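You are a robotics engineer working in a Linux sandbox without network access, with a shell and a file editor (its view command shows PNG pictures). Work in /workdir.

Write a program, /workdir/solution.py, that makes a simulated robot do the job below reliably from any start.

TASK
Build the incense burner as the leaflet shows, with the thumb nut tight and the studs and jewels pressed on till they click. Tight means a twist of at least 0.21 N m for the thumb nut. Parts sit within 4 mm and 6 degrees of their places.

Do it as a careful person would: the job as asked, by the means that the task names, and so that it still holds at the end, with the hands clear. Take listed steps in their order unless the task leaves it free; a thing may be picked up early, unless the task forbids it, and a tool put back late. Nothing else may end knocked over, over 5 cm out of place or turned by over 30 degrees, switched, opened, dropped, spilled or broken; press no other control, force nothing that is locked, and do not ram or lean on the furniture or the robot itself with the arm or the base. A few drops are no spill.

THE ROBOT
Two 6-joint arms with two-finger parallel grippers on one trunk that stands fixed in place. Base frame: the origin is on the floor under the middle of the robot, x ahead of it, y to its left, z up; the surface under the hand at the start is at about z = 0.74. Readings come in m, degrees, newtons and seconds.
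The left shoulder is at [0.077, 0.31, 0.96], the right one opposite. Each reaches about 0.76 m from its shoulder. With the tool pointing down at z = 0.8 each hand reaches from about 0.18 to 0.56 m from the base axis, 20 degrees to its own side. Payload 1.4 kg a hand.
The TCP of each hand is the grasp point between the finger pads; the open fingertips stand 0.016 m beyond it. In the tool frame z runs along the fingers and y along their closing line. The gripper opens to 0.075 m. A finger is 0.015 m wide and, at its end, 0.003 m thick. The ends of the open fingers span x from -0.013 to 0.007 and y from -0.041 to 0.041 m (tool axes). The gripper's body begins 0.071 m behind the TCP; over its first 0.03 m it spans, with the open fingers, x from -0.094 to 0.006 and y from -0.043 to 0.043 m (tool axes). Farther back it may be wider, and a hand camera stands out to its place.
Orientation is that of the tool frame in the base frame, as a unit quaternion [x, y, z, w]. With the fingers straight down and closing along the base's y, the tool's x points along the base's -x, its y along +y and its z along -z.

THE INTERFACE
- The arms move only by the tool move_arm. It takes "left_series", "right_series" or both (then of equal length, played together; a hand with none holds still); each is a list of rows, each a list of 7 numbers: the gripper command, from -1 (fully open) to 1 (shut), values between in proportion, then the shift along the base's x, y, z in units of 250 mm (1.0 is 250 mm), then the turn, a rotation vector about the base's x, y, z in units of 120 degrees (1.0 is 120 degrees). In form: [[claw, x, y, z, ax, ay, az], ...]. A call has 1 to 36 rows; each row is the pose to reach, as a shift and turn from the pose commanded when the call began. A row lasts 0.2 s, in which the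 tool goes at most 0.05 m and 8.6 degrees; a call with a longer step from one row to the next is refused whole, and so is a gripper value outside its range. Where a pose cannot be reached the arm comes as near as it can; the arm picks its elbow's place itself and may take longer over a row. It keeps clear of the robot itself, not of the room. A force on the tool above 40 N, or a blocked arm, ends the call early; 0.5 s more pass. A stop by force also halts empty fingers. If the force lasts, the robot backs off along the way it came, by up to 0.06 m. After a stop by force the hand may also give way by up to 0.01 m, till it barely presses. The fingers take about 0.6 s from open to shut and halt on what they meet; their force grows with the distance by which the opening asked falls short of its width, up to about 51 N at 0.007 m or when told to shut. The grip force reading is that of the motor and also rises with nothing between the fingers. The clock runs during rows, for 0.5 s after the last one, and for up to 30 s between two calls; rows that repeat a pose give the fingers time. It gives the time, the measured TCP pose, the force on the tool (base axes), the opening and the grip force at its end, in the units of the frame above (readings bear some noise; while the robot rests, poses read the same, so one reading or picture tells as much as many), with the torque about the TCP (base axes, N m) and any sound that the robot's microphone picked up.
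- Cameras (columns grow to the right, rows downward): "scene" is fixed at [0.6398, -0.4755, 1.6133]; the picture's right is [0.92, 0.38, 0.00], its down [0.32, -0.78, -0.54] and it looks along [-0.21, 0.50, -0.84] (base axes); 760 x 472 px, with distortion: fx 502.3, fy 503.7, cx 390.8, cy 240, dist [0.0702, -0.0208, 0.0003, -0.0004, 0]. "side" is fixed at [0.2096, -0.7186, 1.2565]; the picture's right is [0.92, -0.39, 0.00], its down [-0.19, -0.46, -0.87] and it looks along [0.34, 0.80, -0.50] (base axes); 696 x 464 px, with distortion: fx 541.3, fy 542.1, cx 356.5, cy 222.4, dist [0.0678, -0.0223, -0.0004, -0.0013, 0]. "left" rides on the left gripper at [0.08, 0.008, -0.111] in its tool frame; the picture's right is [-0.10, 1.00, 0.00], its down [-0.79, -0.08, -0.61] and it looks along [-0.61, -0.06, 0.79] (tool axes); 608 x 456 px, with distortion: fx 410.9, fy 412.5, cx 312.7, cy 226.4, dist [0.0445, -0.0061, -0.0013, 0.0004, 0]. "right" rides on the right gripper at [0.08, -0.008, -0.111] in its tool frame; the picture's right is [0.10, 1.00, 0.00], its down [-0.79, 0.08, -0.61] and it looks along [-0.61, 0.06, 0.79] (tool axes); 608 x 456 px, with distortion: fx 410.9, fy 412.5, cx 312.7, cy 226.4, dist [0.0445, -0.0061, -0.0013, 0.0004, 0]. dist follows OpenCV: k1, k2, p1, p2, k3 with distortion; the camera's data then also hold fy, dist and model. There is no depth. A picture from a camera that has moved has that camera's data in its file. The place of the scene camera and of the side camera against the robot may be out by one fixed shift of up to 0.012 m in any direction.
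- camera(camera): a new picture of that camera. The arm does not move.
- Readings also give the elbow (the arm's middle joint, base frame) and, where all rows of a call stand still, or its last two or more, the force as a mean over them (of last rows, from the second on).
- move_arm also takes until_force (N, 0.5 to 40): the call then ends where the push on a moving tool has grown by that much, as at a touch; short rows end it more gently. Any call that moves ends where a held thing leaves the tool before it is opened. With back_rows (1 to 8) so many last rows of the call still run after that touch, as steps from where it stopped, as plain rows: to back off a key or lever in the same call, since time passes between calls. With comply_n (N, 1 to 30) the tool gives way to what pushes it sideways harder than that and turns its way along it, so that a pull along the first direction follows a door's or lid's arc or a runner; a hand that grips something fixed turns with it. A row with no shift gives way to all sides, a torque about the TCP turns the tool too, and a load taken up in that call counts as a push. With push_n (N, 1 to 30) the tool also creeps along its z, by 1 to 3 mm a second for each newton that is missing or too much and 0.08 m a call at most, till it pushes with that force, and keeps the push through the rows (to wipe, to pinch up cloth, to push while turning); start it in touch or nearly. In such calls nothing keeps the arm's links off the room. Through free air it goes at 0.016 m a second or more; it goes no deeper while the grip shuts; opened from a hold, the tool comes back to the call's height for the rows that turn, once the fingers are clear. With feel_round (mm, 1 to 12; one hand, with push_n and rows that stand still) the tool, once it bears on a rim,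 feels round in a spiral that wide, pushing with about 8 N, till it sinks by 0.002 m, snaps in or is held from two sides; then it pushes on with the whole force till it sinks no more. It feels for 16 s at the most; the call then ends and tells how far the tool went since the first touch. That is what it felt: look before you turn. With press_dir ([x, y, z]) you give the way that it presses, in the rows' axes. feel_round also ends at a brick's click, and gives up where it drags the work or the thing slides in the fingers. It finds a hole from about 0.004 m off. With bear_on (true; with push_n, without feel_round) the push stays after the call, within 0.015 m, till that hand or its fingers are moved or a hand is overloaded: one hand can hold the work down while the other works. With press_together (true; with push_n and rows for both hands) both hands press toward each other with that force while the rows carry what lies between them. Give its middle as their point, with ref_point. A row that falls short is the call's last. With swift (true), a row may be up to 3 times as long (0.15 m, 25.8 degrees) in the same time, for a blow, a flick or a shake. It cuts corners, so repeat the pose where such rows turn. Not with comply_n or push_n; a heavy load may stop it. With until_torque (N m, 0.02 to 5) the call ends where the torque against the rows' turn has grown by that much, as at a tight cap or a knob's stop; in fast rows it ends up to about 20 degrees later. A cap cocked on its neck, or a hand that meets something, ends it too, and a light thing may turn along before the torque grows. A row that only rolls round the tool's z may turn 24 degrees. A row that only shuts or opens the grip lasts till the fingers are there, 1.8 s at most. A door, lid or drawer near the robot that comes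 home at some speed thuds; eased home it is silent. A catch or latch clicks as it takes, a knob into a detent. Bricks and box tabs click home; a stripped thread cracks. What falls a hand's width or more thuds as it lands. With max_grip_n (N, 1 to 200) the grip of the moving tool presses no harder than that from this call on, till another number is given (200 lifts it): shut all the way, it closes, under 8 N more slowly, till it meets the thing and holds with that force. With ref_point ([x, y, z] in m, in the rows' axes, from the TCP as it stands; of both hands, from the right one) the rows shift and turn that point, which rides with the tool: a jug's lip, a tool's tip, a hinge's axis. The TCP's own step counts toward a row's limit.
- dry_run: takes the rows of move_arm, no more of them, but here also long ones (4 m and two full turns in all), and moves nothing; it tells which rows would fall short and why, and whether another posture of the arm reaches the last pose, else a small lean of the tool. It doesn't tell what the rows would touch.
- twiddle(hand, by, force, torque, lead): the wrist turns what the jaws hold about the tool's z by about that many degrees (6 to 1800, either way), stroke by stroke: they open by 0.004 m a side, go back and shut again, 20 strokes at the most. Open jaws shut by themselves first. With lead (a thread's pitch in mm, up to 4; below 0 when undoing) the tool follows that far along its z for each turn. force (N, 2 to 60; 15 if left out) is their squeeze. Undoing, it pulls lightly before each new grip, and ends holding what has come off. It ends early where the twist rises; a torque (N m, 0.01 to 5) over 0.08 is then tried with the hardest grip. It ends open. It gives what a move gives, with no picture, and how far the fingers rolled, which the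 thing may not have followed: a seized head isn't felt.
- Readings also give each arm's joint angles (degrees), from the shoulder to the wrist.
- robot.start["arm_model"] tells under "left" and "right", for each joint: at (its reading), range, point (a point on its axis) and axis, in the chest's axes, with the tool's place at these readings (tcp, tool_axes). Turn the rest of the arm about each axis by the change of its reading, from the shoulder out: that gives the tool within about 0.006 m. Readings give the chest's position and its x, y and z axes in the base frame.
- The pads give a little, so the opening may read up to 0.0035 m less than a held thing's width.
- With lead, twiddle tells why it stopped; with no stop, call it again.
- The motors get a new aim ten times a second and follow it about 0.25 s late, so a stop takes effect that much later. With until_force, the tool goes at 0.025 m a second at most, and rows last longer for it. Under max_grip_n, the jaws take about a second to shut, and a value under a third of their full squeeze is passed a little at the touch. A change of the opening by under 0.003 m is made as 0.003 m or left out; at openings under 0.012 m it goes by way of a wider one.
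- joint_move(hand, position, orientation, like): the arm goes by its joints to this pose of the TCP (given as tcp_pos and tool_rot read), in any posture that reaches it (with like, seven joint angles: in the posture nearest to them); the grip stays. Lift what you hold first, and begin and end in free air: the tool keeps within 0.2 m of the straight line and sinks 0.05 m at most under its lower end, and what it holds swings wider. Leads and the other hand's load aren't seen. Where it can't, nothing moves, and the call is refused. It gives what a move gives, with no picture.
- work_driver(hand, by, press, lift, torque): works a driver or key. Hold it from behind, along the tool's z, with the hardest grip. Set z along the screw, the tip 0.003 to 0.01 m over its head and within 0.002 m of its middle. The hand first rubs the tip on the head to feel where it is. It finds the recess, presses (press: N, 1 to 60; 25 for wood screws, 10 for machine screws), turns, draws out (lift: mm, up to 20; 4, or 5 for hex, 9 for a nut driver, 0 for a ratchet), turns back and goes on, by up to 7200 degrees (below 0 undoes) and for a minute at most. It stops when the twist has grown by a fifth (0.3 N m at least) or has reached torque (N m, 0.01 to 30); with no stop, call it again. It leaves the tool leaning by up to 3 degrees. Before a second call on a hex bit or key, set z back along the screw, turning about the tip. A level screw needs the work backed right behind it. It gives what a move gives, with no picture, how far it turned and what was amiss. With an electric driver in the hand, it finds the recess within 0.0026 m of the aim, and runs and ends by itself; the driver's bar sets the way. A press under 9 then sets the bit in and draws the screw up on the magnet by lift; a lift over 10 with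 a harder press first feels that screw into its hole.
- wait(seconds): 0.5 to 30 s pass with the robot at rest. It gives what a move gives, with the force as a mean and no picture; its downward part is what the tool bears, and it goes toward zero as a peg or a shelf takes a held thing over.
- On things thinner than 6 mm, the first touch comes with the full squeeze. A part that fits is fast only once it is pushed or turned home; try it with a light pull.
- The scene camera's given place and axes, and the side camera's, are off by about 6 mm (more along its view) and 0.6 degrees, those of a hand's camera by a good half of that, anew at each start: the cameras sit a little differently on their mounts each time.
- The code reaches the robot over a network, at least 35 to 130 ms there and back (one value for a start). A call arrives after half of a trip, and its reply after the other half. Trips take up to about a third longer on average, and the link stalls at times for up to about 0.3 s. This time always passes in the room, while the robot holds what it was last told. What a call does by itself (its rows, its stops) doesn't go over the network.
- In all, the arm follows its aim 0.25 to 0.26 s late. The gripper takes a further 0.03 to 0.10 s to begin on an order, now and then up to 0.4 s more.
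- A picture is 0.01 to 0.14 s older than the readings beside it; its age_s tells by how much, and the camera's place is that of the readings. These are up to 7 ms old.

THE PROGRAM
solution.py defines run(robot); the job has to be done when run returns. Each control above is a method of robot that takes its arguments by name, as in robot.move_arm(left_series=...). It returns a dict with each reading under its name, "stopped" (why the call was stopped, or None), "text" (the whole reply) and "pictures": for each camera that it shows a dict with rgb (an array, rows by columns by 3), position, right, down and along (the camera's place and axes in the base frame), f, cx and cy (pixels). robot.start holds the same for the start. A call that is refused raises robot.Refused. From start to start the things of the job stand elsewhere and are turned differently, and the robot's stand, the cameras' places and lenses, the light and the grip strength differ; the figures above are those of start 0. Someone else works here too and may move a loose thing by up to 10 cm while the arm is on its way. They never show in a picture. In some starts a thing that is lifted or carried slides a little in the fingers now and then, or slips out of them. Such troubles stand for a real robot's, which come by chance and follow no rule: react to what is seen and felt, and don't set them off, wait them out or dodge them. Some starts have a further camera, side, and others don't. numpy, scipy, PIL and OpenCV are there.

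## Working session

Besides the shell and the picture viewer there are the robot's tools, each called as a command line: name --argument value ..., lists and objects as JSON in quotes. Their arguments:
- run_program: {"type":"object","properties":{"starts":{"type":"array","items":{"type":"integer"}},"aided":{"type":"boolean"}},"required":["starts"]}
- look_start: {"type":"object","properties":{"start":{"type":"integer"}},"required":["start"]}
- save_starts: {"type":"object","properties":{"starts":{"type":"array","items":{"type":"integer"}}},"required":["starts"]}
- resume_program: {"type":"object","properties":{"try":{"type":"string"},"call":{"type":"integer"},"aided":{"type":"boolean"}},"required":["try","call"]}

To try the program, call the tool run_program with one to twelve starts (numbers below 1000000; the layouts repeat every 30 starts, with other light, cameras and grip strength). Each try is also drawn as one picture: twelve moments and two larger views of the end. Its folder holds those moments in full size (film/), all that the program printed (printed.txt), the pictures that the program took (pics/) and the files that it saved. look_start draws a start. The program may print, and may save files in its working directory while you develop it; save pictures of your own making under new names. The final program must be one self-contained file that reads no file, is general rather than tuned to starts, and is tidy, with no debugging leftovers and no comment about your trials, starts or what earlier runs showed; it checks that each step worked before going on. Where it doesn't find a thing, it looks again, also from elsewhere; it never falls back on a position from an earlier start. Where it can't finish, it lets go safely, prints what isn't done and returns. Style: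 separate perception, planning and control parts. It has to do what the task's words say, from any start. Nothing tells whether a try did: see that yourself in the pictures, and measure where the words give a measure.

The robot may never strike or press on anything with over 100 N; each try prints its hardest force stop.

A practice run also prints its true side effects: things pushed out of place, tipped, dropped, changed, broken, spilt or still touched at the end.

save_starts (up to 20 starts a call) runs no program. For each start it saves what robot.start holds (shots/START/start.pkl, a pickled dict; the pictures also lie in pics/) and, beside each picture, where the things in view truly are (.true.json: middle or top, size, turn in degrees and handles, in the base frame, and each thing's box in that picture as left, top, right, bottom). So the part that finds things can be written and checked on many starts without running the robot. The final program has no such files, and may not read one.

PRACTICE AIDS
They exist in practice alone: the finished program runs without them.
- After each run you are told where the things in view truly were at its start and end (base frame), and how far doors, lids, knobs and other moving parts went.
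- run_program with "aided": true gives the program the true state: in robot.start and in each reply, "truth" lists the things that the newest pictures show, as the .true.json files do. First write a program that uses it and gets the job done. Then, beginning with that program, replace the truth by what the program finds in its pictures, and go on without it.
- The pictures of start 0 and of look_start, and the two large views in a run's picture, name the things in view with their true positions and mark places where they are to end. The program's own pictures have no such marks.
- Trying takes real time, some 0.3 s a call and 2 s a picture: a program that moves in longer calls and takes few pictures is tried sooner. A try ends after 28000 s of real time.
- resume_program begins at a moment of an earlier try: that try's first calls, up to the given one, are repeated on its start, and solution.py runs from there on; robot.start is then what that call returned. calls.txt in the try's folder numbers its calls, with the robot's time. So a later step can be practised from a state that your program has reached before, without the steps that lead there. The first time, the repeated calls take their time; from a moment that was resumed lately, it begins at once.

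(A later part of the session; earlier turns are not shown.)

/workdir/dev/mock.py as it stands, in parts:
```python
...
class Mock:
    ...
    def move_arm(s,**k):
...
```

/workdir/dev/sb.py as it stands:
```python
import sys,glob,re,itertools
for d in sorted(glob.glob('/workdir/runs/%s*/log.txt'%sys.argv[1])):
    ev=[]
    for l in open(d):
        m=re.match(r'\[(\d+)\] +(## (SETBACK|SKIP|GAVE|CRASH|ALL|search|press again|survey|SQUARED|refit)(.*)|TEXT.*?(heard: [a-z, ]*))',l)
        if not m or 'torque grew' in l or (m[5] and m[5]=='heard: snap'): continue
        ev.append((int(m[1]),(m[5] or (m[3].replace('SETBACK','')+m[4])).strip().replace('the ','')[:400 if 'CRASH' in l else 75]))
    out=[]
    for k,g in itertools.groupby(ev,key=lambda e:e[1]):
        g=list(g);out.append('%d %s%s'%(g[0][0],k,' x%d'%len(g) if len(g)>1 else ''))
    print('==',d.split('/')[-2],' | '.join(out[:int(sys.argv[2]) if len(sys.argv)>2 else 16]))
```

run_program --starts '[257,258,259,260,261,262,263,264,265,266,267,268]'

```text
start 257: the program ran to its end; ended at 1726 s after 1185 calls; force stops 0; side effects: none; picture: runs/051_start257/film.png
truly, at the start (base frame, m): burner foot middle [0.5, 0.218, 0.822], turned -90.0 degrees; brass band middle [0.49, 0.509, 0.745], turned -76.0 degrees; turned bead middle [0.304, 0.479, 0.756], turned 91.0 degrees; brass band middle [0.59, 0.644, 0.745], turned -79.0 degrees; flared neck middle [0.569, 0.505, 0.752], turned 2.0 degrees; square capital middle [0.5, 0.388, 0.753], turned -98.0 degrees; thick washer middle [0.667, 0.466, 0.743], turned 113.0 degrees; burner body middle [0.565, 0.071, 0.79], turned -104.0 degrees; brass liner middle [0.671, -0.126, 0.758], turned -149.0 degrees; iron grate middle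 [0.514, -0.068, 0.75], turned 86.0 degrees; pierced lid middle [0.339, 0.221, 0.766], turned 91.0 degrees; thumb nut middle [0.399, 0.626, 0.747], turned -108.0 degrees; brass corner stud middle [0.419, 0.442, 0.749], turned 31.0 degrees; red jewel middle [0.58, 0.321, 0.746], turned 144.0 degrees; brass corner stud middle [0.42, -0.12, 0.749], turned 24.0 degrees; red jewel middle [0.333, -0.055, 0.746], turned 90.0 degrees
truly, at the end (base frame, m): burner foot middle [0.375, -0.16, 0.822], turned -89.0 degrees; brass band middle [0.376, -0.161, 0.789], turned -135.0 degrees; turned bead middle [0.375, -0.161, 0.81], turned -44.0 degrees; brass band middle [0.376, -0.16, 0.831], turned -169.0 degrees; square capital middle [0.375, -0.16, 0.872], turned -180.0 degrees; thick washer middle [0.376, -0.16, 0.888], turned 28.0 degrees; burner body middle [0.376, -0.159, 0.919], turned -89.0 degrees; brass liner middle [0.376, -0.16, 0.944], turned -179.0 degrees; iron grate middle [0.375, -0.16, 0.94], turned 87.0 degrees; pierced lid middle [0.375, -0.161, 0.981], turned 2.0 degrees; thumb nut middle [0.375, -0.16, 0.899], turned 99.0 degrees; brass corner stud middle [0.433, -0.102, 0.761], turned -154.0 degrees; red jewel middle [0.338, -0.161, 0.776], turned -168.0 degrees; brass corner stud middle [0.317, -0.103, 0.761], turned -34.0 degrees; red jewel middle [0.375, -0.123, 0.776], turned 156.0 degrees; brass corner stud middle [0.434, -0.218, 0.762], turned 11.0 degrees
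built []

start 258: the program ran to its end; ended at 1035 s after 635 calls; force stops 0; side effects: none; picture: runs/051_start258/film.png
truly, at the start (base frame, m): burner foot middle [0.491, 0.079, 0.822], turned -96.0 degrees; brass band middle [0.351, 0.212, 0.745], turned -45.0 degrees; turned bead middle [0.353, -0.008, 0.756], turned -122.0 degrees; brass band middle [0.565, -0.077, 0.745], turned 12.0 degrees; flared neck middle [0.464, 0.289, 0.752], turned 25.0 degrees; square capital middle [0.635, 0.132, 0.753], turned -87.0 degrees; thick washer middle [0.495, 0.191, 0.743], turned -19.0 degrees; burner body middle [0.563, -0.273, 0.79], turned -96.0 degrees; brass liner middle [0.654, -0.415, 0.758], turned -158.0 degrees; iron grate middle [0.435, -0.071, 0.75], turned -40.0 degrees; pierced lid middle [0.354, -0.123, 0.766], turned 178.0 degrees; thumb nut middle [0.557, 0.221, 0.747], turned 145.0 degrees; brass corner stud middle [0.682, -0.258, 0.749], turned -21.0 degrees; red jewel middle [0.609, 0.228, 0.746], turned 125.0 degrees; brass corner stud middle [0.561, -0.426, 0.749], turned 72.0 degrees; red jewel middle [0.382, -0.297, 0.746], turned -115.0 degrees
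truly, at the end (base frame, m): burner foot middle [0.384, 0.067, 0.822], turned -90.0 degrees; brass band middle [0.351, 0.212, 0.745], turned -45.0 degrees; turned bead middle [0.493, 0.42, 0.756], turned -61.0 degrees; brass band middle [0.565, -0.077, 0.745], turned 13.0 degrees; flared neck middle [0.464, 0.289, 0.752], turned 25.0 degrees; square capital middle [0.635, 0.132, 0.753], turned -87.0 degrees; thick washer middle [0.495, 0.191, 0.743], turned -19.0 degrees; burner body middle [0.574, -0.25, 0.79], turned -90.0 degrees; brass liner middle [0.696, -0.468, 0.758], turned 1.0 degrees; iron grate middle [0.435, -0.071, 0.75], turned -40.0 degrees; pierced lid middle [0.354, -0.123, 0.766], turned 178.0 degrees; thumb nut middle [0.557, 0.221, 0.747], turned 145.0 degrees; brass corner stud middle [0.326, 0.125, 0.761], turned -155.0 degrees; red jewel middle [0.609, 0.228, 0.746], turned 125.0 degrees; brass corner stud middle [0.469, -0.567, 0.747], turned 93.0 degrees; red jewel middle [0.382, -0.297, 0.746], turned -115.0 degrees
gave up could not fit 1 more stud: no hand gets at the stud

start 259: the program ran to its end; ended at 1597 s after 1077 calls; force stops 0; side effects: none; picture: runs/051_start259/film.png
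truly, at the start (base frame, m): burner foot middle [0.5, 0.018, 0.822], turned -90.0 degrees; brass band middle [0.617, -0.016, 0.745], turned 31.0 degrees; turned bead middle [0.305, 0.138, 0.756], turned 136.0 degrees; brass band middle [0.436, 0.429, 0.745], turned 40.0 degrees; flared neck middle [0.651, 0.306, 0.752], turned -16.0 degrees; square capital middle [0.615, 0.162, 0.753], turned -38.0 degrees; thick washer middle [0.448, 0.186, 0.743], turned 136.0 degrees; burner body middle [0.617, -0.146, 0.79], turned -98.0 degrees; brass liner middle [0.631, -0.292, 0.758], turned -12.0 degrees; iron grate middle [0.43, -0.311, 0.75], turned -93.0 degrees; pierced lid middle [0.479, -0.22, 0.766], turned 21.0 degrees; thumb nut middle [0.412, 0.28, 0.747], turned -60.0 degrees; brass corner stud middle [0.443, -0.111, 0.749], turned 153.0 degrees; red jewel middle [0.481, 0.238, 0.746], turned -116.0 degrees; brass corner stud middle [0.33, -0.302, 0.749], turned 154.0 degrees; red jewel middle [0.342, 0.224, 0.746], turned -88.0 degrees
truly, at the end (base frame, m): burner foot middle [0.35, -0.013, 0.822], turned -178.0 degrees; brass band middle [0.35, -0.012, 0.831], turned 32.0 degrees; turned bead middle [0.35, -0.012, 0.81], turned 17.0 degrees; brass band middle [0.351, -0.013, 0.789], turned -78.0 degrees; flared neck middle [0.35, -0.012, 0.847], turned -58.0 degrees; square capital middle [0.35, -0.013, 0.872], turned -87.0 degrees; thick washer middle [0.35, -0.013, 0.888], turned 94.0 degrees; burner body middle [0.351, -0.013, 0.919], turned -88.0 degrees; brass liner middle [0.35, -0.012, 0.944], turned 2.0 degrees; iron grate middle [0.349, -0.013, 0.94], turned -46.0 degrees; pierced lid middle [0.349, -0.013, 0.981], turned 92.0 degrees;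 thumb nut middle [0.35, -0.013, 0.899], turned 71.0 degrees; brass corner stud middle [0.406, 0.047, 0.762], turned -32.0 degrees; red jewel middle [0.387, -0.012, 0.776], turned 146.0 degrees; brass corner stud middle [0.41, -0.069, 0.762], turned 157.0 degrees; red jewel middle [0.312, -0.014, 0.776], turned 147.0 degrees
built []

start 260: the program ran to its end; ended at 1539 s after 1040 calls; force stops 0; side effects: none; picture: runs/051_start260/film.png
truly, at the start (base frame, m): burner foot middle [0.5, -0.082, 0.822], turned -90.0 degrees; brass band middle [0.525, -0.2, 0.745], turned -93.0 degrees; turned bead middle [0.388, 0.299, 0.756], turned 147.0 degrees; brass band middle [0.37, -0.053, 0.745], turned -6.0 degrees; flared neck middle [0.333, 0.031, 0.752], turned 30.0 degrees; square capital middle [0.551, 0.11, 0.753], turned 33.0 degrees; thick washer middle [0.321, 0.21, 0.743], turned -105.0 degrees; burner body middle [0.637, -0.268, 0.79], turned -87.0 degrees; brass liner middle [0.699, -0.396, 0.758], turned -152.0 degrees; iron grate middle [0.368, -0.443, 0.75], turned 80.0 degrees; pierced lid middle [0.474, -0.296, 0.766], turned -142.0 degrees; thumb nut middle [0.604, -0.13, 0.747], turned -82.0 degrees; brass corner stud middle [0.33, -0.299, 0.749], turned 125.0 degrees; red jewel middle [0.291, 0.096, 0.746], turned 69.0 degrees; brass corner stud middle [0.305, -0.104, 0.749], turned 112.0 degrees; red jewel middle [0.52, 0.283, 0.746], turned 152.0 degrees
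truly, at the end (base frame, m): burner foot middle [0.371, 0.076, 0.822], turned -89.0 degrees; brass band middle [0.371, 0.077, 0.831], turned -31.0 degrees; turned bead middle [0.372, 0.076, 0.81], turned 12.0 degrees; brass band middle [0.371, 0.075, 0.789], turned -155.0 degrees; flared neck middle [0.37, 0.077, 0.848], turned 33.0 degrees; square capital middle [0.371, 0.076, 0.872], turned 92.0 degrees; thick washer middle [0.371, 0.076, 0.888], turned -131.0 degrees; burner body middle [0.372, 0.078, 0.919], turned 2.0 degrees; brass liner middle [0.371, 0.078, 0.944], turned -87.0 degrees; iron grate middle [0.37, 0.075, 0.94], turned 172.0 degrees; pierced lid middle [0.37, 0.077, 0.981], turned -87.0 degrees; thumb nut middle [0.371, 0.076, 0.899], turned -27.0 degrees; brass corner stud middle [0.311, 0.133, 0.761], turned -71.0 degrees; red jewel middle [0.333, 0.075, 0.776], turned -45.0 degrees; brass corner stud middle [0.43, 0.02, 0.761], turned -26.0 degrees; red jewel middle [0.408, 0.077, 0.776], turned 52.0 degrees
built []

start 261: the program ran to its end; ended at 1618 s after 1104 calls; force stops 0; side effects: none; picture: runs/051_start261/film.png
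truly, at the start (base frame, m): burner foot middle [0.495, -0.08, 0.822], turned 78.0 degrees; brass band middle [0.312, 0.266, 0.745], turned -164.0 degrees; turned bead middle [0.457, 0.364, 0.756], turned -170.0 degrees; brass band middle [0.439, 0.166, 0.745], turned -40.0 degrees; flared neck middle [0.4, 0.25, 0.752], turned 95.0 degrees; square capital middle [0.543, 0.074, 0.753], turned -99.0 degrees; thick washer middle [0.635, 0.259, 0.743], turned 169.0 degrees; burner body middle [0.538, -0.261, 0.79], turned -107.0 degrees; brass liner middle [0.608, -0.422, 0.758], turned -37.0 degrees; iron grate middle [0.48, -0.44, 0.75], turned 66.0 degrees; pierced lid middle [0.303, -0.1, 0.766], turned -151.0 degrees; thumb nut middle [0.492, 0.247, 0.747], turned 172.0 degrees; brass corner stud middle [0.32, 0.04, 0.749], turned 36.0 degrees; red jewel middle [0.335, -0.007, 0.746], turned -84.0 degrees; brass corner stud middle [0.229, -0.11, 0.749], turned -89.0 degrees; red jewel middle [0.187, -0.217, 0.746], turned -83.0 degrees
truly, at the end (base frame, m): burner foot middle [0.369, 0.041, 0.822], turned 90.0 degrees; brass band middle [0.369, 0.041, 0.789], turned 136.0 degrees; turned bead middle [0.37, 0.041, 0.81], turned 72.0 degrees; brass band middle [0.369, 0.041, 0.831], turned -40.0 degrees; flared neck middle [0.37, 0.04, 0.847], turned 65.0 degrees; square capital middle [0.369, 0.041, 0.872], turned -90.0 degrees; thick washer middle [0.37, 0.04, 0.888], turned 115.0 degrees; burner body middle [0.369, 0.042, 0.919], turned -89.0 degrees; brass liner middle [0.369, 0.041, 0.944], turned 91.0 degrees; iron grate middle [0.369, 0.04, 0.94], turned 143.0 degrees; pierced lid middle [0.369, 0.04, 0.981], turned -89.0 degrees; thumb nut middle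 [0.369, 0.041, 0.899], turned 106.0 degrees; brass corner stud middle [0.311, -0.017, 0.761], turned -168.0 degrees; red jewel middle [0.332, 0.041, 0.776], turned 151.0 degrees; brass corner stud middle [0.311, 0.099, 0.761], turned -116.0 degrees; red jewel middle [0.369, 0.003, 0.776], turned -104.0 degrees
built []

start 262: the program ran to its end; ended at 1706 s after 1173 calls; force stops 0; side effects: none; picture: runs/051_start262/film.png
truly, at the start (base frame, m): burner foot middle [0.51, -0.048, 0.822], turned 171.0 degrees; brass band middle [0.295, -0.107, 0.745], turned -154.0 degrees; turned bead middle [0.454, 0.24, 0.756], turned -33.0 degrees; brass band middle [0.397, 0.355, 0.745], turned -92.0 degrees; flared neck middle [0.316, 0.042, 0.752], turned 125.0 degrees; square capital middle [0.539, 0.417, 0.753], turned -173.0 degrees; thick washer middle [0.546, 0.288, 0.743], turned -4.0 degrees; burner body middle [0.63, -0.25, 0.79], turned -79.0 degrees; brass liner middle [0.584, -0.446, 0.758], turned -71.0 degrees; iron grate middle [0.514, -0.284, 0.75], turned -158.0 degrees; pierced lid middle [0.469, -0.188, 0.766], turned 120.0 degrees; thumb nut middle [0.46, 0.085, 0.747], turned 170.0 degrees; brass corner stud middle [0.406, -0.395, 0.749], turned -58.0 degrees; red jewel middle [0.326, 0.107, 0.746], turned -25.0 degrees; brass corner stud middle [0.381, -0.097, 0.749], turned 17.0 degrees; red jewel middle [0.448, -0.273, 0.746], turned 85.0 degrees
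truly, at the end (base frame, m): burner foot middle [0.366, 0.033, 0.822], turned 89.0 degrees; brass band middle [0.367, 0.033, 0.789], turned 117.0 degrees; square capital middle [0.366, 0.033, 0.872], turned 179.0 degrees; burner body middle [0.366, 0.032, 0.919], turned 0.0 degrees; brass liner middle [0.366, 0.033, 0.944], turned 0.0 degrees; iron grate middle [0.366, 0.031, 0.94], turned -98.0 degrees; pierced lid middle [0.366, 0.032, 0.981], turned 180.0 degrees; thumb nut middle [0.366, 0.033, 0.899], turned -38.0 degrees; brass corner stud middle [0.31, 0.092, 0.762], turned 78.0 degrees; red jewel middle [0.404, 0.032, 0.776], turned -85.0 degrees; brass corner stud middle [0.423, -0.026, 0.762], turned 136.0 degrees; brass corner stud middle [0.307, -0.024, 0.761], turned 63.0 degrees; brass corner stud middle [0.426, 0.09, 0.762], turned 112.0 degrees; red jewel middle [0.365, -0.004, 0.776], turned 53.0 degrees; stud block middle [0.395, -0.232, 0.746], turned -90.0 degrees
built []

start 263: the program ran to its end; ended at 1563 s after 1035 calls; force stops 0; side effects: none; picture: runs/051_start263/film.png
truly, at the start (base frame, m): burner foot middle [0.5, 0.018, 0.822], turned -90.0 degrees; brass band middle [0.472, 0.365, 0.745], turned -179.0 degrees; turned bead middle [0.446, 0.273, 0.756], turned -7.0 degrees; brass band middle [0.344, 0.018, 0.745], turned 132.0 degrees; flared neck middle [0.376, 0.268, 0.752], turned 92.0 degrees; square capital middle [0.545, 0.215, 0.753], turned -174.0 degrees; thick washer middle [0.555, 0.459, 0.743], turned -146.0 degrees; burner body middle [0.63, -0.147, 0.79], turned -85.0 degrees; brass liner middle [0.629, -0.283, 0.758], turned -172.0 degrees; iron grate middle [0.313, -0.166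, 0.75], turned 22.0 degrees; pierced lid middle [0.498, -0.105, 0.766], turned 176.0 degrees; thumb nut middle [0.612, 0.366, 0.747], turned 142.0 degrees; brass corner stud middle [0.323, 0.145, 0.749], turned -35.0 degrees; red jewel middle [0.535, 0.304, 0.746], turned 7.0 degrees; brass corner stud middle [0.537, -0.222, 0.749], turned -38.0 degrees; red jewel middle [0.57, 0.136, 0.746], turned 132.0 degrees
truly, at the end (base frame, m): burner foot middle [0.362, 0.048, 0.822], turned 179.0 degrees; turned bead middle [0.362, 0.049, 0.81], turned -99.0 degrees; brass band middle [0.361, 0.049, 0.789], turned -22.0 degrees; square capital middle [0.362, 0.048, 0.872], turned 179.0 degrees; burner body middle [0.363, 0.049, 0.919], turned -90.0 degrees; brass liner middle [0.362, 0.048, 0.944], turned -90.0 degrees; iron grate middle [0.36, 0.047, 0.94], turned 22.0 degrees; pierced lid middle [0.361, 0.048, 0.981], turned 179.0 degrees; thumb nut middle [0.362, 0.048, 0.899], turned 108.0 degrees; brass corner stud middle [0.305, 0.107, 0.762], turned 53.0 degrees; red jewel middle [0.324, 0.049, 0.776], turned -142.0 degrees; brass corner stud middle [0.419, -0.01, 0.762], turned 132.0 degrees; red jewel middle [0.361, 0.011, 0.776], turned 19.0 degrees; brass corner stud middle [0.303, -0.009, 0.762], turned -161.0 degrees; brass corner stud middle [0.42, 0.106, 0.761], turned -5.0 degrees; red jewel middle [0.399, 0.048, 0.776], turned -126.0 degrees
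built []

start 264: the program ran to its end; ended at 1574 s after 1092 calls; force stops 0; side effects: none; picture: runs/051_start264/film.png
truly, at the start (base frame, m): burner foot middle [0.5, 0.068, 0.822], turned -90.0 degrees; brass band middle [0.435, 0.184, 0.745], turned 54.0 degrees; turned bead middle [0.339, 0.371, 0.756], turned -76.0 degrees; brass band middle [0.476, -0.048, 0.745], turned 95.0 degrees; flared neck middle [0.497, 0.416, 0.752], turned 51.0 degrees; square capital middle [0.634, 0.302, 0.753], turned -139.0 degrees; thick washer middle [0.667, 0.413, 0.743], turned -166.0 degrees; burner body middle [0.582, -0.082, 0.79], turned -120.0 degrees; brass liner middle [0.755, -0.206, 0.758], turned 131.0 degrees; iron grate middle [0.477, -0.13, 0.75], turned 23.0 degrees; pierced lid middle [0.424, -0.312, 0.766], turned 77.0 degrees; thumb nut middle [0.66, 0.118, 0.747], turned 165.0 degrees; brass corner stud middle [0.556, -0.179, 0.749], turned -48.0 degrees; red jewel middle [0.354, 0.18, 0.746], turned -7.0 degrees; brass corner stud middle [0.348, 0.134, 0.749], turned 10.0 degrees; red jewel middle [0.625, 0.202, 0.746], turned -112.0 degrees
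truly, at the end (base frame, m): burner foot middle [0.359, 0.058, 0.822], turned -179.0 degrees; brass band middle [0.36, 0.059, 0.789], turned -127.0 degrees; turned bead middle [0.36, 0.058, 0.81], turned 135.0 degrees; brass band middle [0.359, 0.058, 0.831], turned 82.0 degrees; flared neck middle [0.36, 0.058, 0.847], turned 8.0 degrees; square capital middle [0.359, 0.058, 0.872], turned 91.0 degrees; thick washer middle [0.36, 0.058, 0.888], turned 122.0 degrees; burner body middle [0.359, 0.059, 0.919], turned -88.0 degrees; brass liner middle [0.357, 0.057, 0.944], turned -178.0 degrees; iron grate middle [0.357, 0.057, 0.94], turned 55.0 degrees; pierced lid middle [0.358, 0.056, 0.981], turned 92.0 degrees; thumb nut middle [0.359, 0.058, 0.899], turned 24.0 degrees; brass corner stud middle [0.301, 0.116, 0.761], turned 56.0 degrees; red jewel middle [0.322, 0.058, 0.776], turned -143.0 degrees; brass corner stud middle [0.418, 0.001, 0.761], turned -163.0 degrees; brass corner stud middle [0.417, 0.117, 0.762], turned 29.0 degrees
built []

start 265: the program ran to its end; ended at 1514 s after 1049 calls; force stops 0; side effects: none; picture: runs/051_start265/film.png
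truly, at the start (base frame, m): burner foot middle [0.5, 0.068, 0.822], turned -90.0 degrees; brass band middle [0.507, 0.244, 0.745], turned -160.0 degrees; turned bead middle [0.411, 0.491, 0.756], turned 108.0 degrees; brass band middle [0.565, 0.383, 0.745], turned 26.0 degrees; flared neck middle [0.319, 0.276, 0.752], turned -76.0 degrees; square capital middle [0.656, 0.237, 0.753], turned -84.0 degrees; thick washer middle [0.382, 0.128, 0.743], turned -124.0 degrees; burner body middle [0.637, -0.096, 0.79], turned 75.0 degrees; brass liner middle [0.498, -0.153, 0.758], turned 74.0 degrees; iron grate middle [0.318, -0.065, 0.75], turned -81.0 degrees; pierced lid middle [0.654, 0.11, 0.766], turned 100.0 degrees; thumb nut middle [0.449, 0.295, 0.747], turned -91.0 degrees; brass corner stud middle [0.388, -0.269, 0.749], turned -20.0 degrees; red jewel middle [0.374, 0.352, 0.746], turned -160.0 degrees; brass corner stud middle [0.656, -0.188, 0.749], turned 57.0 degrees; red jewel middle [0.382, 0.076, 0.746], turned -167.0 degrees
truly, at the end (base frame, m): burner foot middle [0.381, 0.066, 0.822], turned -180.0 degrees; brass band middle [0.381, 0.066, 0.789], turned -176.0 degrees; turned bead middle [0.381, 0.066, 0.81], turned 152.0 degrees; square capital middle [0.381, 0.066, 0.872], turned -89.0 degrees; burner body middle [0.382, 0.068, 0.919], turned 92.0 degrees; brass liner middle [0.383, 0.066, 0.944], turned -178.0 degrees; pierced lid middle [0.382, 0.067, 0.981], turned 92.0 degrees; brass corner stud middle [0.44, 0.009, 0.761], turned 121.0 degrees; red jewel middle [0.381, 0.029, 0.776], turned 25.0 degrees; brass corner stud middle [0.439, 0.125, 0.761], turned 94.0 degrees; red jewel middle [0.419, 0.066, 0.776], turned 171.0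 degrees; brass corner stud middle [0.324, 0.008, 0.761], turned 131.0 degrees; brass corner stud middle [0.323, 0.124, 0.762], turned -104.0 degrees; red jewel middle [0.344, 0.066, 0.776], turned 131.0 degrees; stud block middle [0.395, -0.132, 0.746], turned -90.0 degrees
built []

start 266: the program ran to its end; ended at 1569 s after 1096 calls; force stops 0; side effects: none; picture: runs/051_start266/film.png
truly, at the start (base frame, m): burner foot middle [0.5, 0.018, 0.822], turned -90.0 degrees; brass band middle [0.606, 0.115, 0.745], turned -176.0 degrees; turned bead middle [0.624, 0.278, 0.756], turned 123.0 degrees; brass band middle [0.433, 0.14, 0.745], turned -150.0 degrees; flared neck middle [0.607, 0.424, 0.752], turned -179.0 degrees; square capital middle [0.32, 0.196, 0.753], turned 90.0 degrees; thick washer middle [0.531, 0.435, 0.743], turned -3.0 degrees; burner body middle [0.686, -0.196, 0.79], turned -131.0 degrees; brass liner middle [0.697, -0.335, 0.758], turned -149.0 degrees; iron grate middle [0.556, -0.277, 0.75], turned 19.0 degrees; pierced lid middle [0.317, -0.254, 0.766], turned -128.0 degrees; thumb nut middle [0.449, 0.292, 0.747], turned -87.0 degrees; brass corner stud middle [0.428, -0.347, 0.749], turned -8.0 degrees; red jewel middle [0.355, 0.018, 0.746], turned -134.0 degrees; brass corner stud middle [0.433, -0.112, 0.749], turned -142.0 degrees; red jewel middle [0.536, -0.139, 0.746], turned -105.0 degrees
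truly, at the end (base frame, m): burner foot middle [0.372, 0.037, 0.822], turned 179.0 degrees; brass band middle [0.373, 0.036, 0.831], turned 169.0 degrees; turned bead middle [0.373, 0.037, 0.81], turned 108.0 degrees; brass band middle [0.372, 0.037, 0.789], turned 175.0 degrees; flared neck middle [0.373, 0.037, 0.847], turned 122.0 degrees; square capital middle [0.372, 0.037, 0.872], turned 90.0 degrees; thick washer middle [0.372, 0.037, 0.888], turned -91.0 degrees; burner body middle [0.372, 0.036, 0.919], turned -90.0 degrees; brass liner middle [0.372, 0.037, 0.944], turned -91.0 degrees; iron grate middle [0.371, 0.036, 0.94], turned 64.0 degrees; pierced lid middle [0.371, 0.036, 0.981], turned 179.0 degrees; thumb nut middle [0.372, 0.037, 0.899], turned 114.0 degrees; brass corner stud middle [0.431, 0.094, 0.762], turned 19.0 degrees; red jewel middle [0.41, 0.037, 0.776], turned 143.0 degrees; brass corner stud middle [0.315, 0.095, 0.761], turned 169.0 degrees; red jewel middle [0.373, 0.074, 0.776], turned -26.0 degrees
built []

start 267: the program ran to its end; ended at 1554 s after 1060 calls; force stops 0; side effects: none; picture: runs/051_start267/film.png
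truly, at the start (base frame, m): burner foot middle [0.481, 0.119, 0.822], turned -169.0 degrees; brass band middle [0.336, 0.152, 0.745], turned -105.0 degrees; turned bead middle [0.488, 0.531, 0.756], turned -128.0 degrees; brass band middle [0.306, -0.003, 0.745], turned 56.0 degrees; flared neck middle [0.445, 0.274, 0.752], turned 89.0 degrees; square capital middle [0.6, 0.28, 0.753], turned -89.0 degrees; thick washer middle [0.468, 0.4, 0.743], turned -95.0 degrees; burner body middle [0.611, -0.055, 0.79], turned -90.0 degrees; brass liner middle [0.491, -0.253, 0.758], turned 29.0 degrees; iron grate middle [0.474, -0.038, 0.75], turned -153.0 degrees; pierced lid middle [0.333, -0.241, 0.766], turned -126.0 degrees; thumb nut middle [0.561, 0.402, 0.747], turned 105.0 degrees; brass corner stud middle [0.608, -0.244, 0.749], turned 170.0 degrees; red jewel middle [0.621, 0.368, 0.746], turned 66.0 degrees; brass corner stud middle [0.365, 0.111, 0.749], turned 84.0 degrees; red jewel middle [0.415, 0.474, 0.746], turned 152.0 degrees
truly, at the end (base frame, m): burner foot middle [0.369, 0.082, 0.822], turned 91.0 degrees; square capital middle [0.369, 0.082, 0.872], turned -89.0 degrees; burner body middle [0.37, 0.082, 0.919], turned -89.0 degrees; brass liner middle [0.371, 0.081, 0.944], turned 91.0 degrees; iron grate middle [0.369, 0.081, 0.94], turned -152.0 degrees; pierced lid middle [0.371, 0.082, 0.981], turned -89.0 degrees; thumb nut middle [0.369, 0.082, 0.899], turned 103.0 degrees; brass corner stud middle [0.31, 0.139, 0.762], turned 83.0 degrees; brass corner stud middle [0.427, 0.024, 0.762], turned 58.0 degrees; red jewel middle [0.406, 0.082, 0.776], turned 38.0 degrees; brass corner stud middle [0.311, 0.023, 0.761], turned -101.0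 degrees; red jewel middle [0.368, 0.119, 0.776], turned 3.0 degrees; brass corner stud middle [0.426, 0.14, 0.761], turned -94.0 degrees; red jewel middle [0.331, 0.081, 0.776], turned 114.0 degrees; stud block middle [0.395, -0.082, 0.746], turned -90.0 degrees
built []

start 268: the program ran to its end; ended at 1795 s after 1178 calls; force stops 0; side effects: none; picture: runs/051_start268/film.png
truly, at the start (base frame, m): burner foot middle [0.5, 0.068, 0.822], turned -90.0 degrees; brass band middle [0.371, 0.03, 0.745], turned -136.0 degrees; turned bead middle [0.621, 0.504, 0.756], turned -46.0 degrees; brass band middle [0.61, -0.014, 0.745], turned -115.0 degrees; flared neck middle [0.485, 0.336, 0.752], turned 70.0 degrees; square capital middle [0.61, 0.262, 0.753], turned -99.0 degrees; thick washer middle [0.428, 0.409, 0.743], turned -119.0 degrees; burner body middle [0.613, -0.101, 0.79], turned -180.0 degrees; brass liner middle [0.486, -0.179, 0.758], turned 83.0 degrees; iron grate middle [0.658, 0.111, 0.75], turned -80.0 degrees; pierced lid middle [0.582, -0.232, 0.766], turned -91.0 degrees; thumb nut middle [0.387, 0.235, 0.747], turned 42.0 degrees; brass corner stud middle [0.516, -0.039, 0.749], turned 32.0 degrees; red jewel middle [0.284, 0.239, 0.746], turned 13.0 degrees; brass corner stud middle [0.344, 0.164, 0.749], turned 155.0 degrees; red jewel middle [0.424, 0.314, 0.746], turned 43.0 degrees
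truly, at the end (base frame, m): burner foot middle [0.377, 0.032, 0.822], turned 90.0 degrees; brass band middle [0.378, 0.032, 0.789], turned 75.0 degrees; turned bead middle [0.377, 0.032, 0.81], turned -62.0 degrees; brass band middle [0.377, 0.033, 0.831], turned -100.0 degrees; flared neck middle [0.377, 0.031, 0.848], turned 41.0 degrees; square capital middle [0.377, 0.032, 0.872], turned -89.0 degrees; thick washer middle [0.378, 0.032, 0.888], turned -177.0 degrees; burner body middle [0.376, 0.033, 0.919], turned -179.0 degrees; brass liner middle [0.374, 0.034, 0.944], turned 91.0 degrees; iron grate middle [0.375, 0.032, 0.94], turned -110.0 degrees; pierced lid middle [0.374, 0.033, 0.981], turned -89.0 degrees; thumb nut middle [0.377, 0.032, 0.899], turned 14.0 degrees; brass corner stud middle [0.435, 0.09, 0.762], turned 111.0 degrees; red jewel middle [0.377, 0.069, 0.776], turned 51.0 degrees; brass corner stud middle [0.319, 0.09, 0.761], turned 21.0 degrees; red jewel middle [0.377, -0.005, 0.776], turned -79.0 degrees
built []
```

```bash
cd /workdir; python dev/sb.py 051 | cut -c1-600 | sed 's/survey [^|]*|//; s/refit Squaring capital[^|]*|//'; grep "##" runs/051_start258/log.txt | cut -c1-130 | awk '{k=$0; sub(/^\[[0-9]*\] /,"",k); if(k!=p) print; p=k}' | head -60; grep -h 'leant on' runs/051_*/log.txt
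```

```text
== 051_start257 37  303 stud is not where it was | 356 there is no clear way for right arm x12 | 360 jewel is not where it was | 1029  1054 SQUARED -0.4 | 1184 ALL DONE
== 051_start258 37  103 left arm falls short of its aim | 160 stud lies another way round | 178 left arm was stopped (stopped in row 7 (left hand): held thing left tool; c | 208 stud is not where it was | 208 search stud x2 | 313 search room for stud | 393 search stud | 468 no further stud is to be seen | 468 search stud | 519 heard: thud | 545 no further stud is to be seen | 545 search stud x2 | 586 search room for stud | 605 search stud | 607 search room for stud
== 051_start259 37  945  968 SQUARED 0.6 | 1076 ALL DONE
== 051_start260 37  105 stud lies another way round | 289 stud is not where it was | 905  929 SQUARED 0.2 | 1039 ALL DONE
== 051_start261 37  396 jewel is not where it was | 506 search jewel | 974  999 SQUARED 1.1 | 1103 ALL DONE
== 051_start262 37  40 nut is not where it was | 68 left arm was stopped (stopped in row 5 (left hand): held thing left tool; c | 70 search neck | 289 left arm falls short of its aim | 296 stud is not where it was | 975  997 SQUARED 0.1 | 1053 refit Lifting body [ 2.8  0.1 -0.2 -0.1 -0.4 -1.6] | 1172 ALL DONE
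== 051_start263 37  881  903 SQUARED -0.2 | 960 refit Lifting liner [ 2.2  0.9 -0.3  0.  -0.1  0.2] | 1034 ALL DONE
== 051_start264 37  912  935 SQUARED 0.2 | 970 refit Lifting body [ 0.3  4.2 -0.1  0.3  0.1 -0.6] | 1070 lid is not where it was | 1091 ALL DONE
== 051_start265 37  250 stud is not where it was | 446 right arm falls short of its aim | 918  940 SQUARED 1.4 | 1048 ALL DONE
== 051_start266 37  281 stud lies another way round | 437 search band | 934  958 SQUARED 0.0 | 1041 heard: thud | 1041 right arm was stopped (stopped in row 5 (right hand): held thing left tool; | 1041 search grate | 1095 ALL DONE
== 051_start267 37  902  924 SQUARED -0.2 | 1059 ALL DONE
== 051_start268 37  81 stud is not where it was x2 | 601 bead does not go down | 985  1009 SQUARED 0.7 | 1125 refit Lifting grate [ 0.5  2.1 -0.1 -1.1  0.5  0. ] | 1177 ALL DONE
[37] ## survey [('foot', 8), ('neck', 5), ('stud', 3)] []
[37] ## move bead left cost 0.0 tilt -5 [355.  -3. 756.] to [400. 400. 740.]
[54] ## lay bead left [403. 401. 766.] lie 0
[64] ## move jewel left cost 0.0 tilt 15 [386. 137. 746.] to [380. 300. 740.]
[74] ## lay jewel left [377. 300. 761.] lie 0
[85] ## move foot left cost 0.2 tilt 20 [494.  86. 822.] to [390.  70. 740.]
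[96] ## lay foot left [385.  70. 880.] lie 0
[103] ## SETBACK the left arm falls short of its aim
[104] ## move stud right cost 5.9 tilt 5 [ 397. -365.  749.] to [448.  12. 760.]
[116] ## pass cost 4.9 [364.  89. 943.]
[132] ## fit stud left cost 0.4 tilt 33 [-21.  32. 117.   1. -15.  21.]
[155] ## DONE stud [-0.2  0.3  0.5 -0.1  0.1  0. ] clicked cpu 44
[155] ## move stud right cost 11.2 tilt 0 [673. -11. 746.] to [330. 130. 760.]
[160] ## SETBACK the stud lies another way round
[160] ## move stud left cost 6.1 tilt 20 [668. -13. 749.] to [330. 130. 760.]
[177] ## pass cost 4.7 [ 498. -153.  941.]
[178] ## SETBACK the left arm was stopped (stopped in row 7 (left hand): the held thing left the tool; the commanded pose is now t
[178] ## move stud right cost 6.9 tilt 0 [ 569. -422.  746.] to [330. 130. 760.]
[196] ## lay stud right [ 380. -500.  758.] lie 133
[208] ## SETBACK the stud is not where it was
[208] ## search stud
[210] ## move stud left cost 11.5 tilt 0 [644. -10. 746.] to [419. 200. 750.]
[229] ## lay stud left [426. 203. 761.] lie 145
[241] ## move stud left cost 7.4 tilt 0 [420. 202. 749.] to [446.  13. 760.]
[251] ## pass cost 4.3 [ 456.   26. 1044.]
[267] ## fit stud right cost 0.7 tilt 29 [39. 43. 95. 12.  2. -3.]
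[295] ## DONE stud [ 0.2 -0.2  0.7 -0.1 -0.1 -0. ] clicked cpu 70
[295] ## search stud
[313] ## search room for stud
[313] ## move body right cost 0.1 tilt 15 [ 568. -268.  790.] to [ 440. -460.  740.]
[326] ## lay body right [ 418. -491.  827.] lie 0
[335] ## move stud right cost 6.0 tilt 20 [ 688. -252.  749.] to [329. 129. 760.]
[350] ## pass cost 5.0 [491.  99. 890.]
[367] ## fit stud left cost 0.7 tilt 29 [-27.  18. 137.   5. -22.  45.]
[393] ## DONE stud [ 0.2  0.3  0.5 -0.1 -0.2  0. ] clicked cpu 88
[393] ## search stud
[468] ## SETBACK no further stud is to be seen
[468] ## search stud
[545] ## SETBACK no further stud is to be seen
[545] ## search stud
[586] ## search room for stud
[586] ## move body right cost 5.1 tilt 20 [ 441. -461.  789.] to [ 580. -240.  740.]
[596] ## lay body right [ 576. -278.  827.] lie 0
[605] ## search stud
[607] ## search room for stud
[607] ## SETBACK no hand gets at the stud
[607] ## search stud
[609] ## search room for stud
[609] ## SETBACK no hand gets at the stud
[609] ## search stud
[611] ## search room for stud
[611] ## SETBACK no hand gets at the stud
[611] ## search stud
[613] ## search room for stud
[613] ## SETBACK no hand gets at the stud
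[613] ## search stud
[617] ## move stud right cost 16.5 tilt 30 [ 479. -566.  746.] to [329.  15. 760.]
[621] ## SETBACK the stud lies another way round
[621] ## search room for stud
[621] ## SETBACK no hand gets at the stud
```

```bash
cd /workdir && L=runs/051_start258/log.txt; awk -F'[][]' '$2>=178 && $2<=210' $L | grep -v "None$" | grep -v "fit [a-z]* \(body\|liner\|lid\|foot\|strip\|jewel\|grate\|capital\|neck\|band\)" | cut -c1-150; H=250 python dev/v.py 4 051s258:183,186,189,196,199,201,203,208,210 2>&1 | tr '\n' ' '; grep -n camera runs/051_start258/calls.txt | awk '{split($1,a,":"); if(a[2]>=178&&a[2]<=212) printf "%s ",a[2]}'
```

```text
[178]    TEXT move_arm stopped in row 7 (left hand): the held thing left the tool; the commanded pose is now the measured one ['stopped in row 7 (left
[178] ## SETBACK the left arm was stopped (stopped in row 7 (left hand): the held thing left the tool; the commanded pose is now the measured one)
[178] ## move stud right cost 6.9 tilt 0 [ 569. -422.  746.] to [330. 130. 760.]
[181]      gap r 27.8 -> 28.1 0.1
[183]     fit right stud n166 sup 0.71 surprise 1.4 [-0.8 -1.3  0.   0.2  0.1 -2.3]
[183]     fit right stud n166 sup 0.72 surprise 0.3 [-0.   0.   0.1  0.1  0.  -0.1]
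[184]       nudge r [0.9 2.1 2.2] -> [-0.1  0.6 -2.3  0.3  0.2  0. ] F [0.3, 0.2, -0.3]
[185]       nudge r [-6.  -2.1 21.9] -> [ 0.8 -2.2  2.6  0.1 -0.  -0.4] F [-2.1, 0.1, 0.8]
[186]     fit right stud n169 sup 0.68 surprise 2.0 [ 0.7  2.   0.1  0.2  0.1 -0.3]
[186]     fit right stud n169 sup 0.68 surprise 0.6 [ 0.6  2.1  0.2  0.2  0.1 -1.1]
[187]       nudge r [ 0.1 -4.2  2.5] -> [-0.2  0.1 -1.7  0.1  0.1 -0.1] F [0.7, -0.7, -0.2]
[188]       nudge r [-2.6 -0.9  7.9] -> [ 1.4 -0.9  5.5  0.1 -0.4 -0.2] F [-2.3, 0.3, 1.5]
[189]       nudge r [ 1.4 -0.9  5.5] -> [ 1.6 -0.8  4.2 -0.3 -0.3  0.2] F [-5.7, 0.7, 4.4]
[190]       nudge r [ 1.6 -0.8  4.2] -> [ 1.6 -0.9  4.3 -0.4 -0.4  0.1] F [-1.3, 0.3, 3.0]
[191]       nudge r [ 1.6 -0.9  4.3] -> [ 1.4 -1.   4.   0.  -0.7  0.1] F [-3.5, 0.2, 4.7]
[192]       nudge r [ 1.4 -1.   4. ] -> [ 1.5 -0.9  3.9  0.  -0.4  0.1] F [-2.1, 0.0, 5.9]
[193]      gap r 0.0 -> 12.3 55.1
[194]     fit right stud n125 sup 0.70 surprise 2.0 [ 0.2  0.5 -0.9  1.1  0.5  1.8]
[194]     fit right stud n132 sup 0.68 surprise 1.8 [ 1.  -0.3 -2.4  1.2  0.5  4. ]
[196]     fit right stud n123 sup 0.61 surprise 1.1 [ 0.7 -0.6 -1.   0.1  0.   0.4]
[196]     fit right stud n126 sup 0.67 surprise 1.6 [ 1.5 -1.3 -2.6  0.  -0.   2.2]
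[196] ## lay stud right [ 380. -500.  758.] lie 133
[199]     fit right stud n124 sup 0.61 surprise 0.7 [ 0.4 -0.2 -0.  -0.1  0.2  0.2]
[199]     fit right stud n134 sup 0.65 surprise 1.3 [ 0.6 -0.5 -0.1 -1.2  1.3  1.8]
[201]     fit right stud n123 sup 0.61 surprise 0.9 [ 0.9 -0.4 -0.1  0.1  0.  -0.1]
[201]     fit right stud n117 sup 0.65 surprise 2.0 [ -0.8   0.6   0.6  -8.4 -12.5   1.2]
[206]      gap r 23.8 -> 23.9 0.0
[208]     fit right stud n161 sup 0.12 surprise 1.8 [-7.8 -0.9 -1.5 -0.9  1.   0.9]
[208]     fit right stud n163 sup 0.15 surprise 3.1 [ 3.6  1.1  2.2 -9.1  2.8  6.5]
[208] ## SETBACK the stud is not where it was
[208] ## search stud
[210] ## move stud left cost 11.5 tilt 0 [644. -10. 746.] to [419. 200. 750.]
no 189 no 203 183 186 194 196 199 201 208 210 
```

View /workdir/dev/v.png

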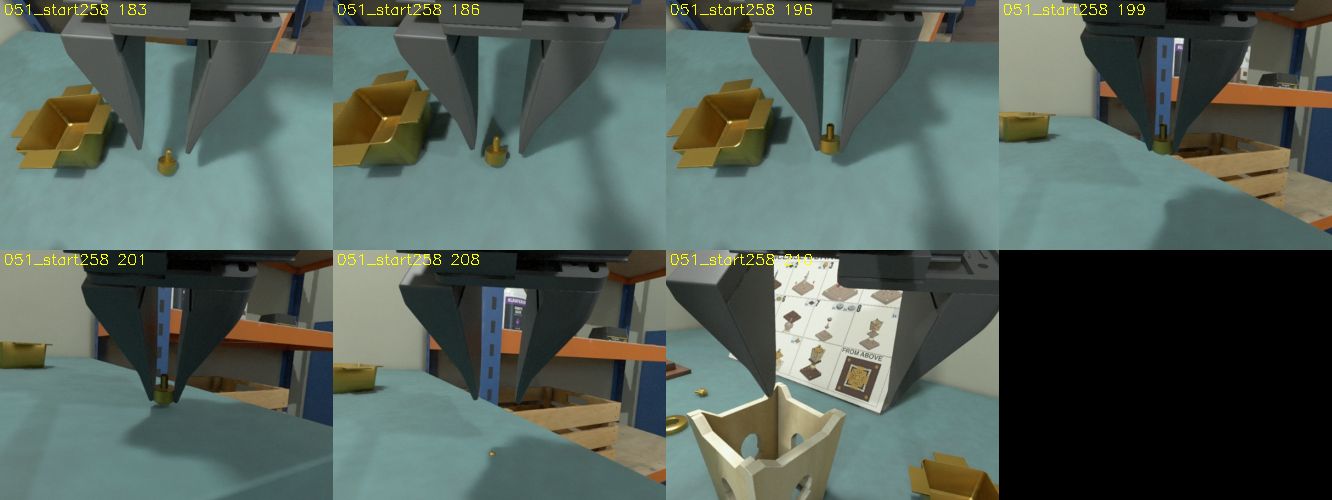

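```bash
cd /workdir && grep -n "USUAL_TILTS\|FALLEN_TILTS\|lies_otherwise" src/*.py | cut -c1-170; sed -n '/def detect/,/def map_table/p' src/h_world.py; grep -n "'stud'" -A2 src/c_parts.py; cat > solution.py <<'E'
import numpy as np, cv2
def run(robot):
    def shot(tag,r):
        c=robot.camera(camera='right')
        print(tag,r['right_tcp_pos'],r['right_finger_gap'],[(t['middle'],t['size']) for t in c['truth'] if 'corner stud' in str(t) and t['middle'][1]<-.45])
    def mv(claw,d,n,**k): return robot.move_arm(right_series=[[claw]+list(np.array(d)*min(1,(k+1)/max(1,n-1))/250)+[0,0,0] for k in range(n)],**k)
    shot('start',robot.start)
    for k in range(4): shot('down',mv(1,(0,0,-4),4))
    shot('ease',mv(1,(0,0,0),3,max_grip_n=5))
    shot('open',mv(1-2*23.8/75,(0,0,0),2))
E
```

```text
src/f_detect.py:18:USUAL_TILTS = {'stud': (145, 90)}
src/f_detect.py:19:FALLEN_TILTS = {'stud': (63,), 'jewel': (90, 128, 180), 'band': (90,), 'bead': (45, 90), 'neck': (45, 180),
src/h_world.py:184:        return USUAL_TILTS.get(name, (0,)) + (FALLEN_TILTS.get(name, ()) if name in self.fallen else ())
src/h_world.py:202:    def lies_otherwise(self, picture, thing):
src/h_world.py:248:        tilt = min(USUAL_TILTS.get(shape.name, (0,)) + FALLEN_TILTS.get(shape.name, ()), key=lambda t: abs(t - tilt))
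src/j_plans.py:283:        return [Seat(thing.name, None, moved(resting(thing.shape, USUAL_TILTS.get(thing.name, (0,))[0], yaw), spot), HOVER)
src/j_plans.py:288:        options, usual = [], USUAL_TILTS.get(thing.name, (0,))[0]
src/l_skills.py:224:        if loose and world.lies_otherwise(picture, thing):
    def detect(self, picture):
        """Finds the parts that lie on the table; a kind that has fallen may lie any way up."""
        known = [thing for thing in self.things if not self.is_loose(thing) or self.recognise(picture, thing)]
        view, camera = self.table_view(picture), self.cameras[picture.name]
        unexplained = view.open.copy()
        for thing in known:
            if apply(inverse(view.camera), thing.middle)[2] > thing.shape.size:
                view.cover(thing.shape, thing.pose)
        proposals = [(shape, rest, ray) for name, shape in SHAPES.items() for tilt in self.tilts(name)
                     for rest, ray in view.proposals(shape, tilt, COUNTS[name] + 2)
                     if sum(not self.is_loose(t) for t in self.named(name)) < COUNTS[name]]
        while proposals:
            poses = [moved(rest, view.places(shape, rest, ray)) for shape, rest, ray in proposals]
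            colours = np.array([view.colour_score(p[0], pose) for p, pose in zip(proposals, poses)])
            first = np.argmax((colours > 0.35) * (colours + 4 * np.array([p[0].radius for p in proposals])))
            if colours[first] <= 0.35:
                break
            shape, _, ray = proposals[first]
            cone = 0.7 * shape.radius / norm(poses[first][:3, 3] - view.camera[:3, 3])
            rivals = [i for i, p in enumerate(proposals) if norm(p[2] - ray) < cone and colours[i] > 0.72 * colours[first]]
            (score, fit), shape = max(((self._examine(picture, view, *proposals[i]), proposals[i][0]) for i in rivals),
                                      key=lambda entry: entry[0][0])
            proposals = [p for i, p in enumerate(proposals) if i not in rivals and colours[i] > 0.2]
            if score > self.LEAST_MERIT:
                view.cover(shape, view.camera @ fit.pose)
                self._enter(picture, shape, score, fit)
                self._choose_things()
                view.camera = camera.pose
        view.open = unexplained
        self.drop_vanished(view)

    def shows_on(self, picture, seat):
        """Whether a picture shows a part on a seat that was thought empty; if so, that is booked."""
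        thing = Thing(SHAPES[seat.name], seat.local)
        thing.parent = seat.base
        self.candidates.append(self.belief.add(thing, np.diag(spread(1, [0.5, 0.5, 2]) ** 2)))
        fit = self.fit(picture, thing)
        if fit and fit.count > 50 and fit.merit > 0.57:
            self.accept(picture, thing, fit)
            self._choose_things()
        else:
            self.forget(thing)
        return thing in self.things

    def find_foot(self, picture):
        """Looks round its last place for the foot, which may bear parts by now; tells whether it was found."""
        foot, view, last = self.foot, self.table_view(picture), self.foot.pose
        found = []
        for rest, ray in view.proposals(foot.shape, 0, 3):
            foot.local = foot.shape.alike(moved(rest, view.places(foot.shape, rest, ray)), last)
            fit = self.fit(picture, foot, sliding(10, 7)) if norm((foot.pose - last)[:3, 3]) < 0.2 else None
            if fit and fit.merit > 0.55 and fit.count > 100 and view.colour_score(foot.shape, view.camera @ fit.pose) > 0.3:
                found.append((fit, foot.pose))
        foot.local = last
        if found:
            fit, pose = max(found, key=lambda entry: entry[0].merit)
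            self.lay(foot, pose, 12, 7)
            self.accept(picture, foot, fit)
        return bool(found)

    def map_table(self, picture):
17:    Shape('stud', [Solid('round', BRASS, [(0, -9.85), (1.2, -9.85), (2.17, -8.85), (2.17, 0), (0, 0)], crisp=False),
18-                   Solid('round', BRASS, [(0, 0), (6.9, 0), (6.9, 7.5), (0.3, 11.8), (0, 11.8)])]),
19-    Shape('jewel', [rod('round', BRASS, 8, 0, 8),
--
42:COUNTS = {name: {'stud': 4, 'jewel': 4, 'band': 2}.get(name, 1) for name in SHAPES}
43-
44-
```

resume_program --try "051_start258" --call 203 --aided true

```text
start 258: the program crashed; ended at 303 s after 1 calls; force stops 0; side effects: bu stud1 is still touched; picture: runs/052_start258/film.png
truly, at the start (base frame, m): burner foot middle [0.491, 0.079, 0.822], turned -96.0 degrees; brass band middle [0.351, 0.212, 0.745], turned -45.0 degrees; turned bead middle [0.353, -0.008, 0.756], turned -122.0 degrees; brass band middle [0.565, -0.077, 0.745], turned 12.0 degrees; flared neck middle [0.464, 0.289, 0.752], turned 25.0 degrees; square capital middle [0.635, 0.132, 0.753], turned -87.0 degrees; thick washer middle [0.495, 0.191, 0.743], turned -19.0 degrees; burner body middle [0.563, -0.273, 0.79], turned -96.0 degrees; brass liner middle [0.654, -0.415, 0.758], turned -158.0 degrees; iron grate middle [0.435, -0.071, 0.75], turned -40.0 degrees; pierced lid middle [0.354, -0.123, 0.766], turned 178.0 degrees; thumb nut middle [0.557, 0.221, 0.747], turned 145.0 degrees; brass corner stud middle [0.682, -0.258, 0.749], turned -21.0 degrees; red jewel middle [0.609, 0.228, 0.746], turned 125.0 degrees; brass corner stud middle [0.561, -0.426, 0.749], turned 72.0 degrees; red jewel middle [0.382, -0.297, 0.746], turned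 -115.0 degrees
truly, at the end (base frame, m): burner foot middle [0.384, 0.067, 0.822], turned -90.0 degrees; brass band middle [0.351, 0.212, 0.745], turned -45.0 degrees; turned bead middle [0.402, 0.394, 0.756], turned -58.0 degrees; brass band middle [0.565, -0.077, 0.745], turned 13.0 degrees; flared neck middle [0.464, 0.289, 0.752], turned 25.0 degrees; square capital middle [0.635, 0.132, 0.753], turned -87.0 degrees; thick washer middle [0.495, 0.191, 0.743], turned -19.0 degrees; burner body middle [0.563, -0.273, 0.79], turned -96.0 degrees; brass liner middle [0.654, -0.415, 0.758], turned -158.0 degrees; iron grate middle [0.435, -0.071, 0.75], turned -40.0 degrees; pierced lid middle [0.354, -0.123, 0.766], turned 178.0 degrees; thumb nut middle [0.557, 0.221, 0.747], turned 145.0 degrees; brass corner stud middle [0.682, -0.258, 0.749], turned -21.0 degrees; red jewel middle [0.609, 0.228, 0.746], turned 125.0 degrees; brass corner stud middle [0.383, -0.509, 0.752], turned 100.0 degrees; red jewel middle [0.382, -0.297, 0.746], turned -115.0 degrees
Traceback (most recent call last):
  File "solution.py", line 7, in run
    shot('start',robot.start)
    ~~~~^^^^^^^^^^^^^^^^^^^^^
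  File "solution.py", line 5, in shot
    print(tag,r['right_tcp_pos'],r['right_finger_gap'],[(t['middle'],t['size']) for t in c['truth'] if 'corner stud' in str(t) and t['middle'][1]<-.45])
                                                                                                                                   ~^^^^^^^^^^
KeyError: 'middle'
```

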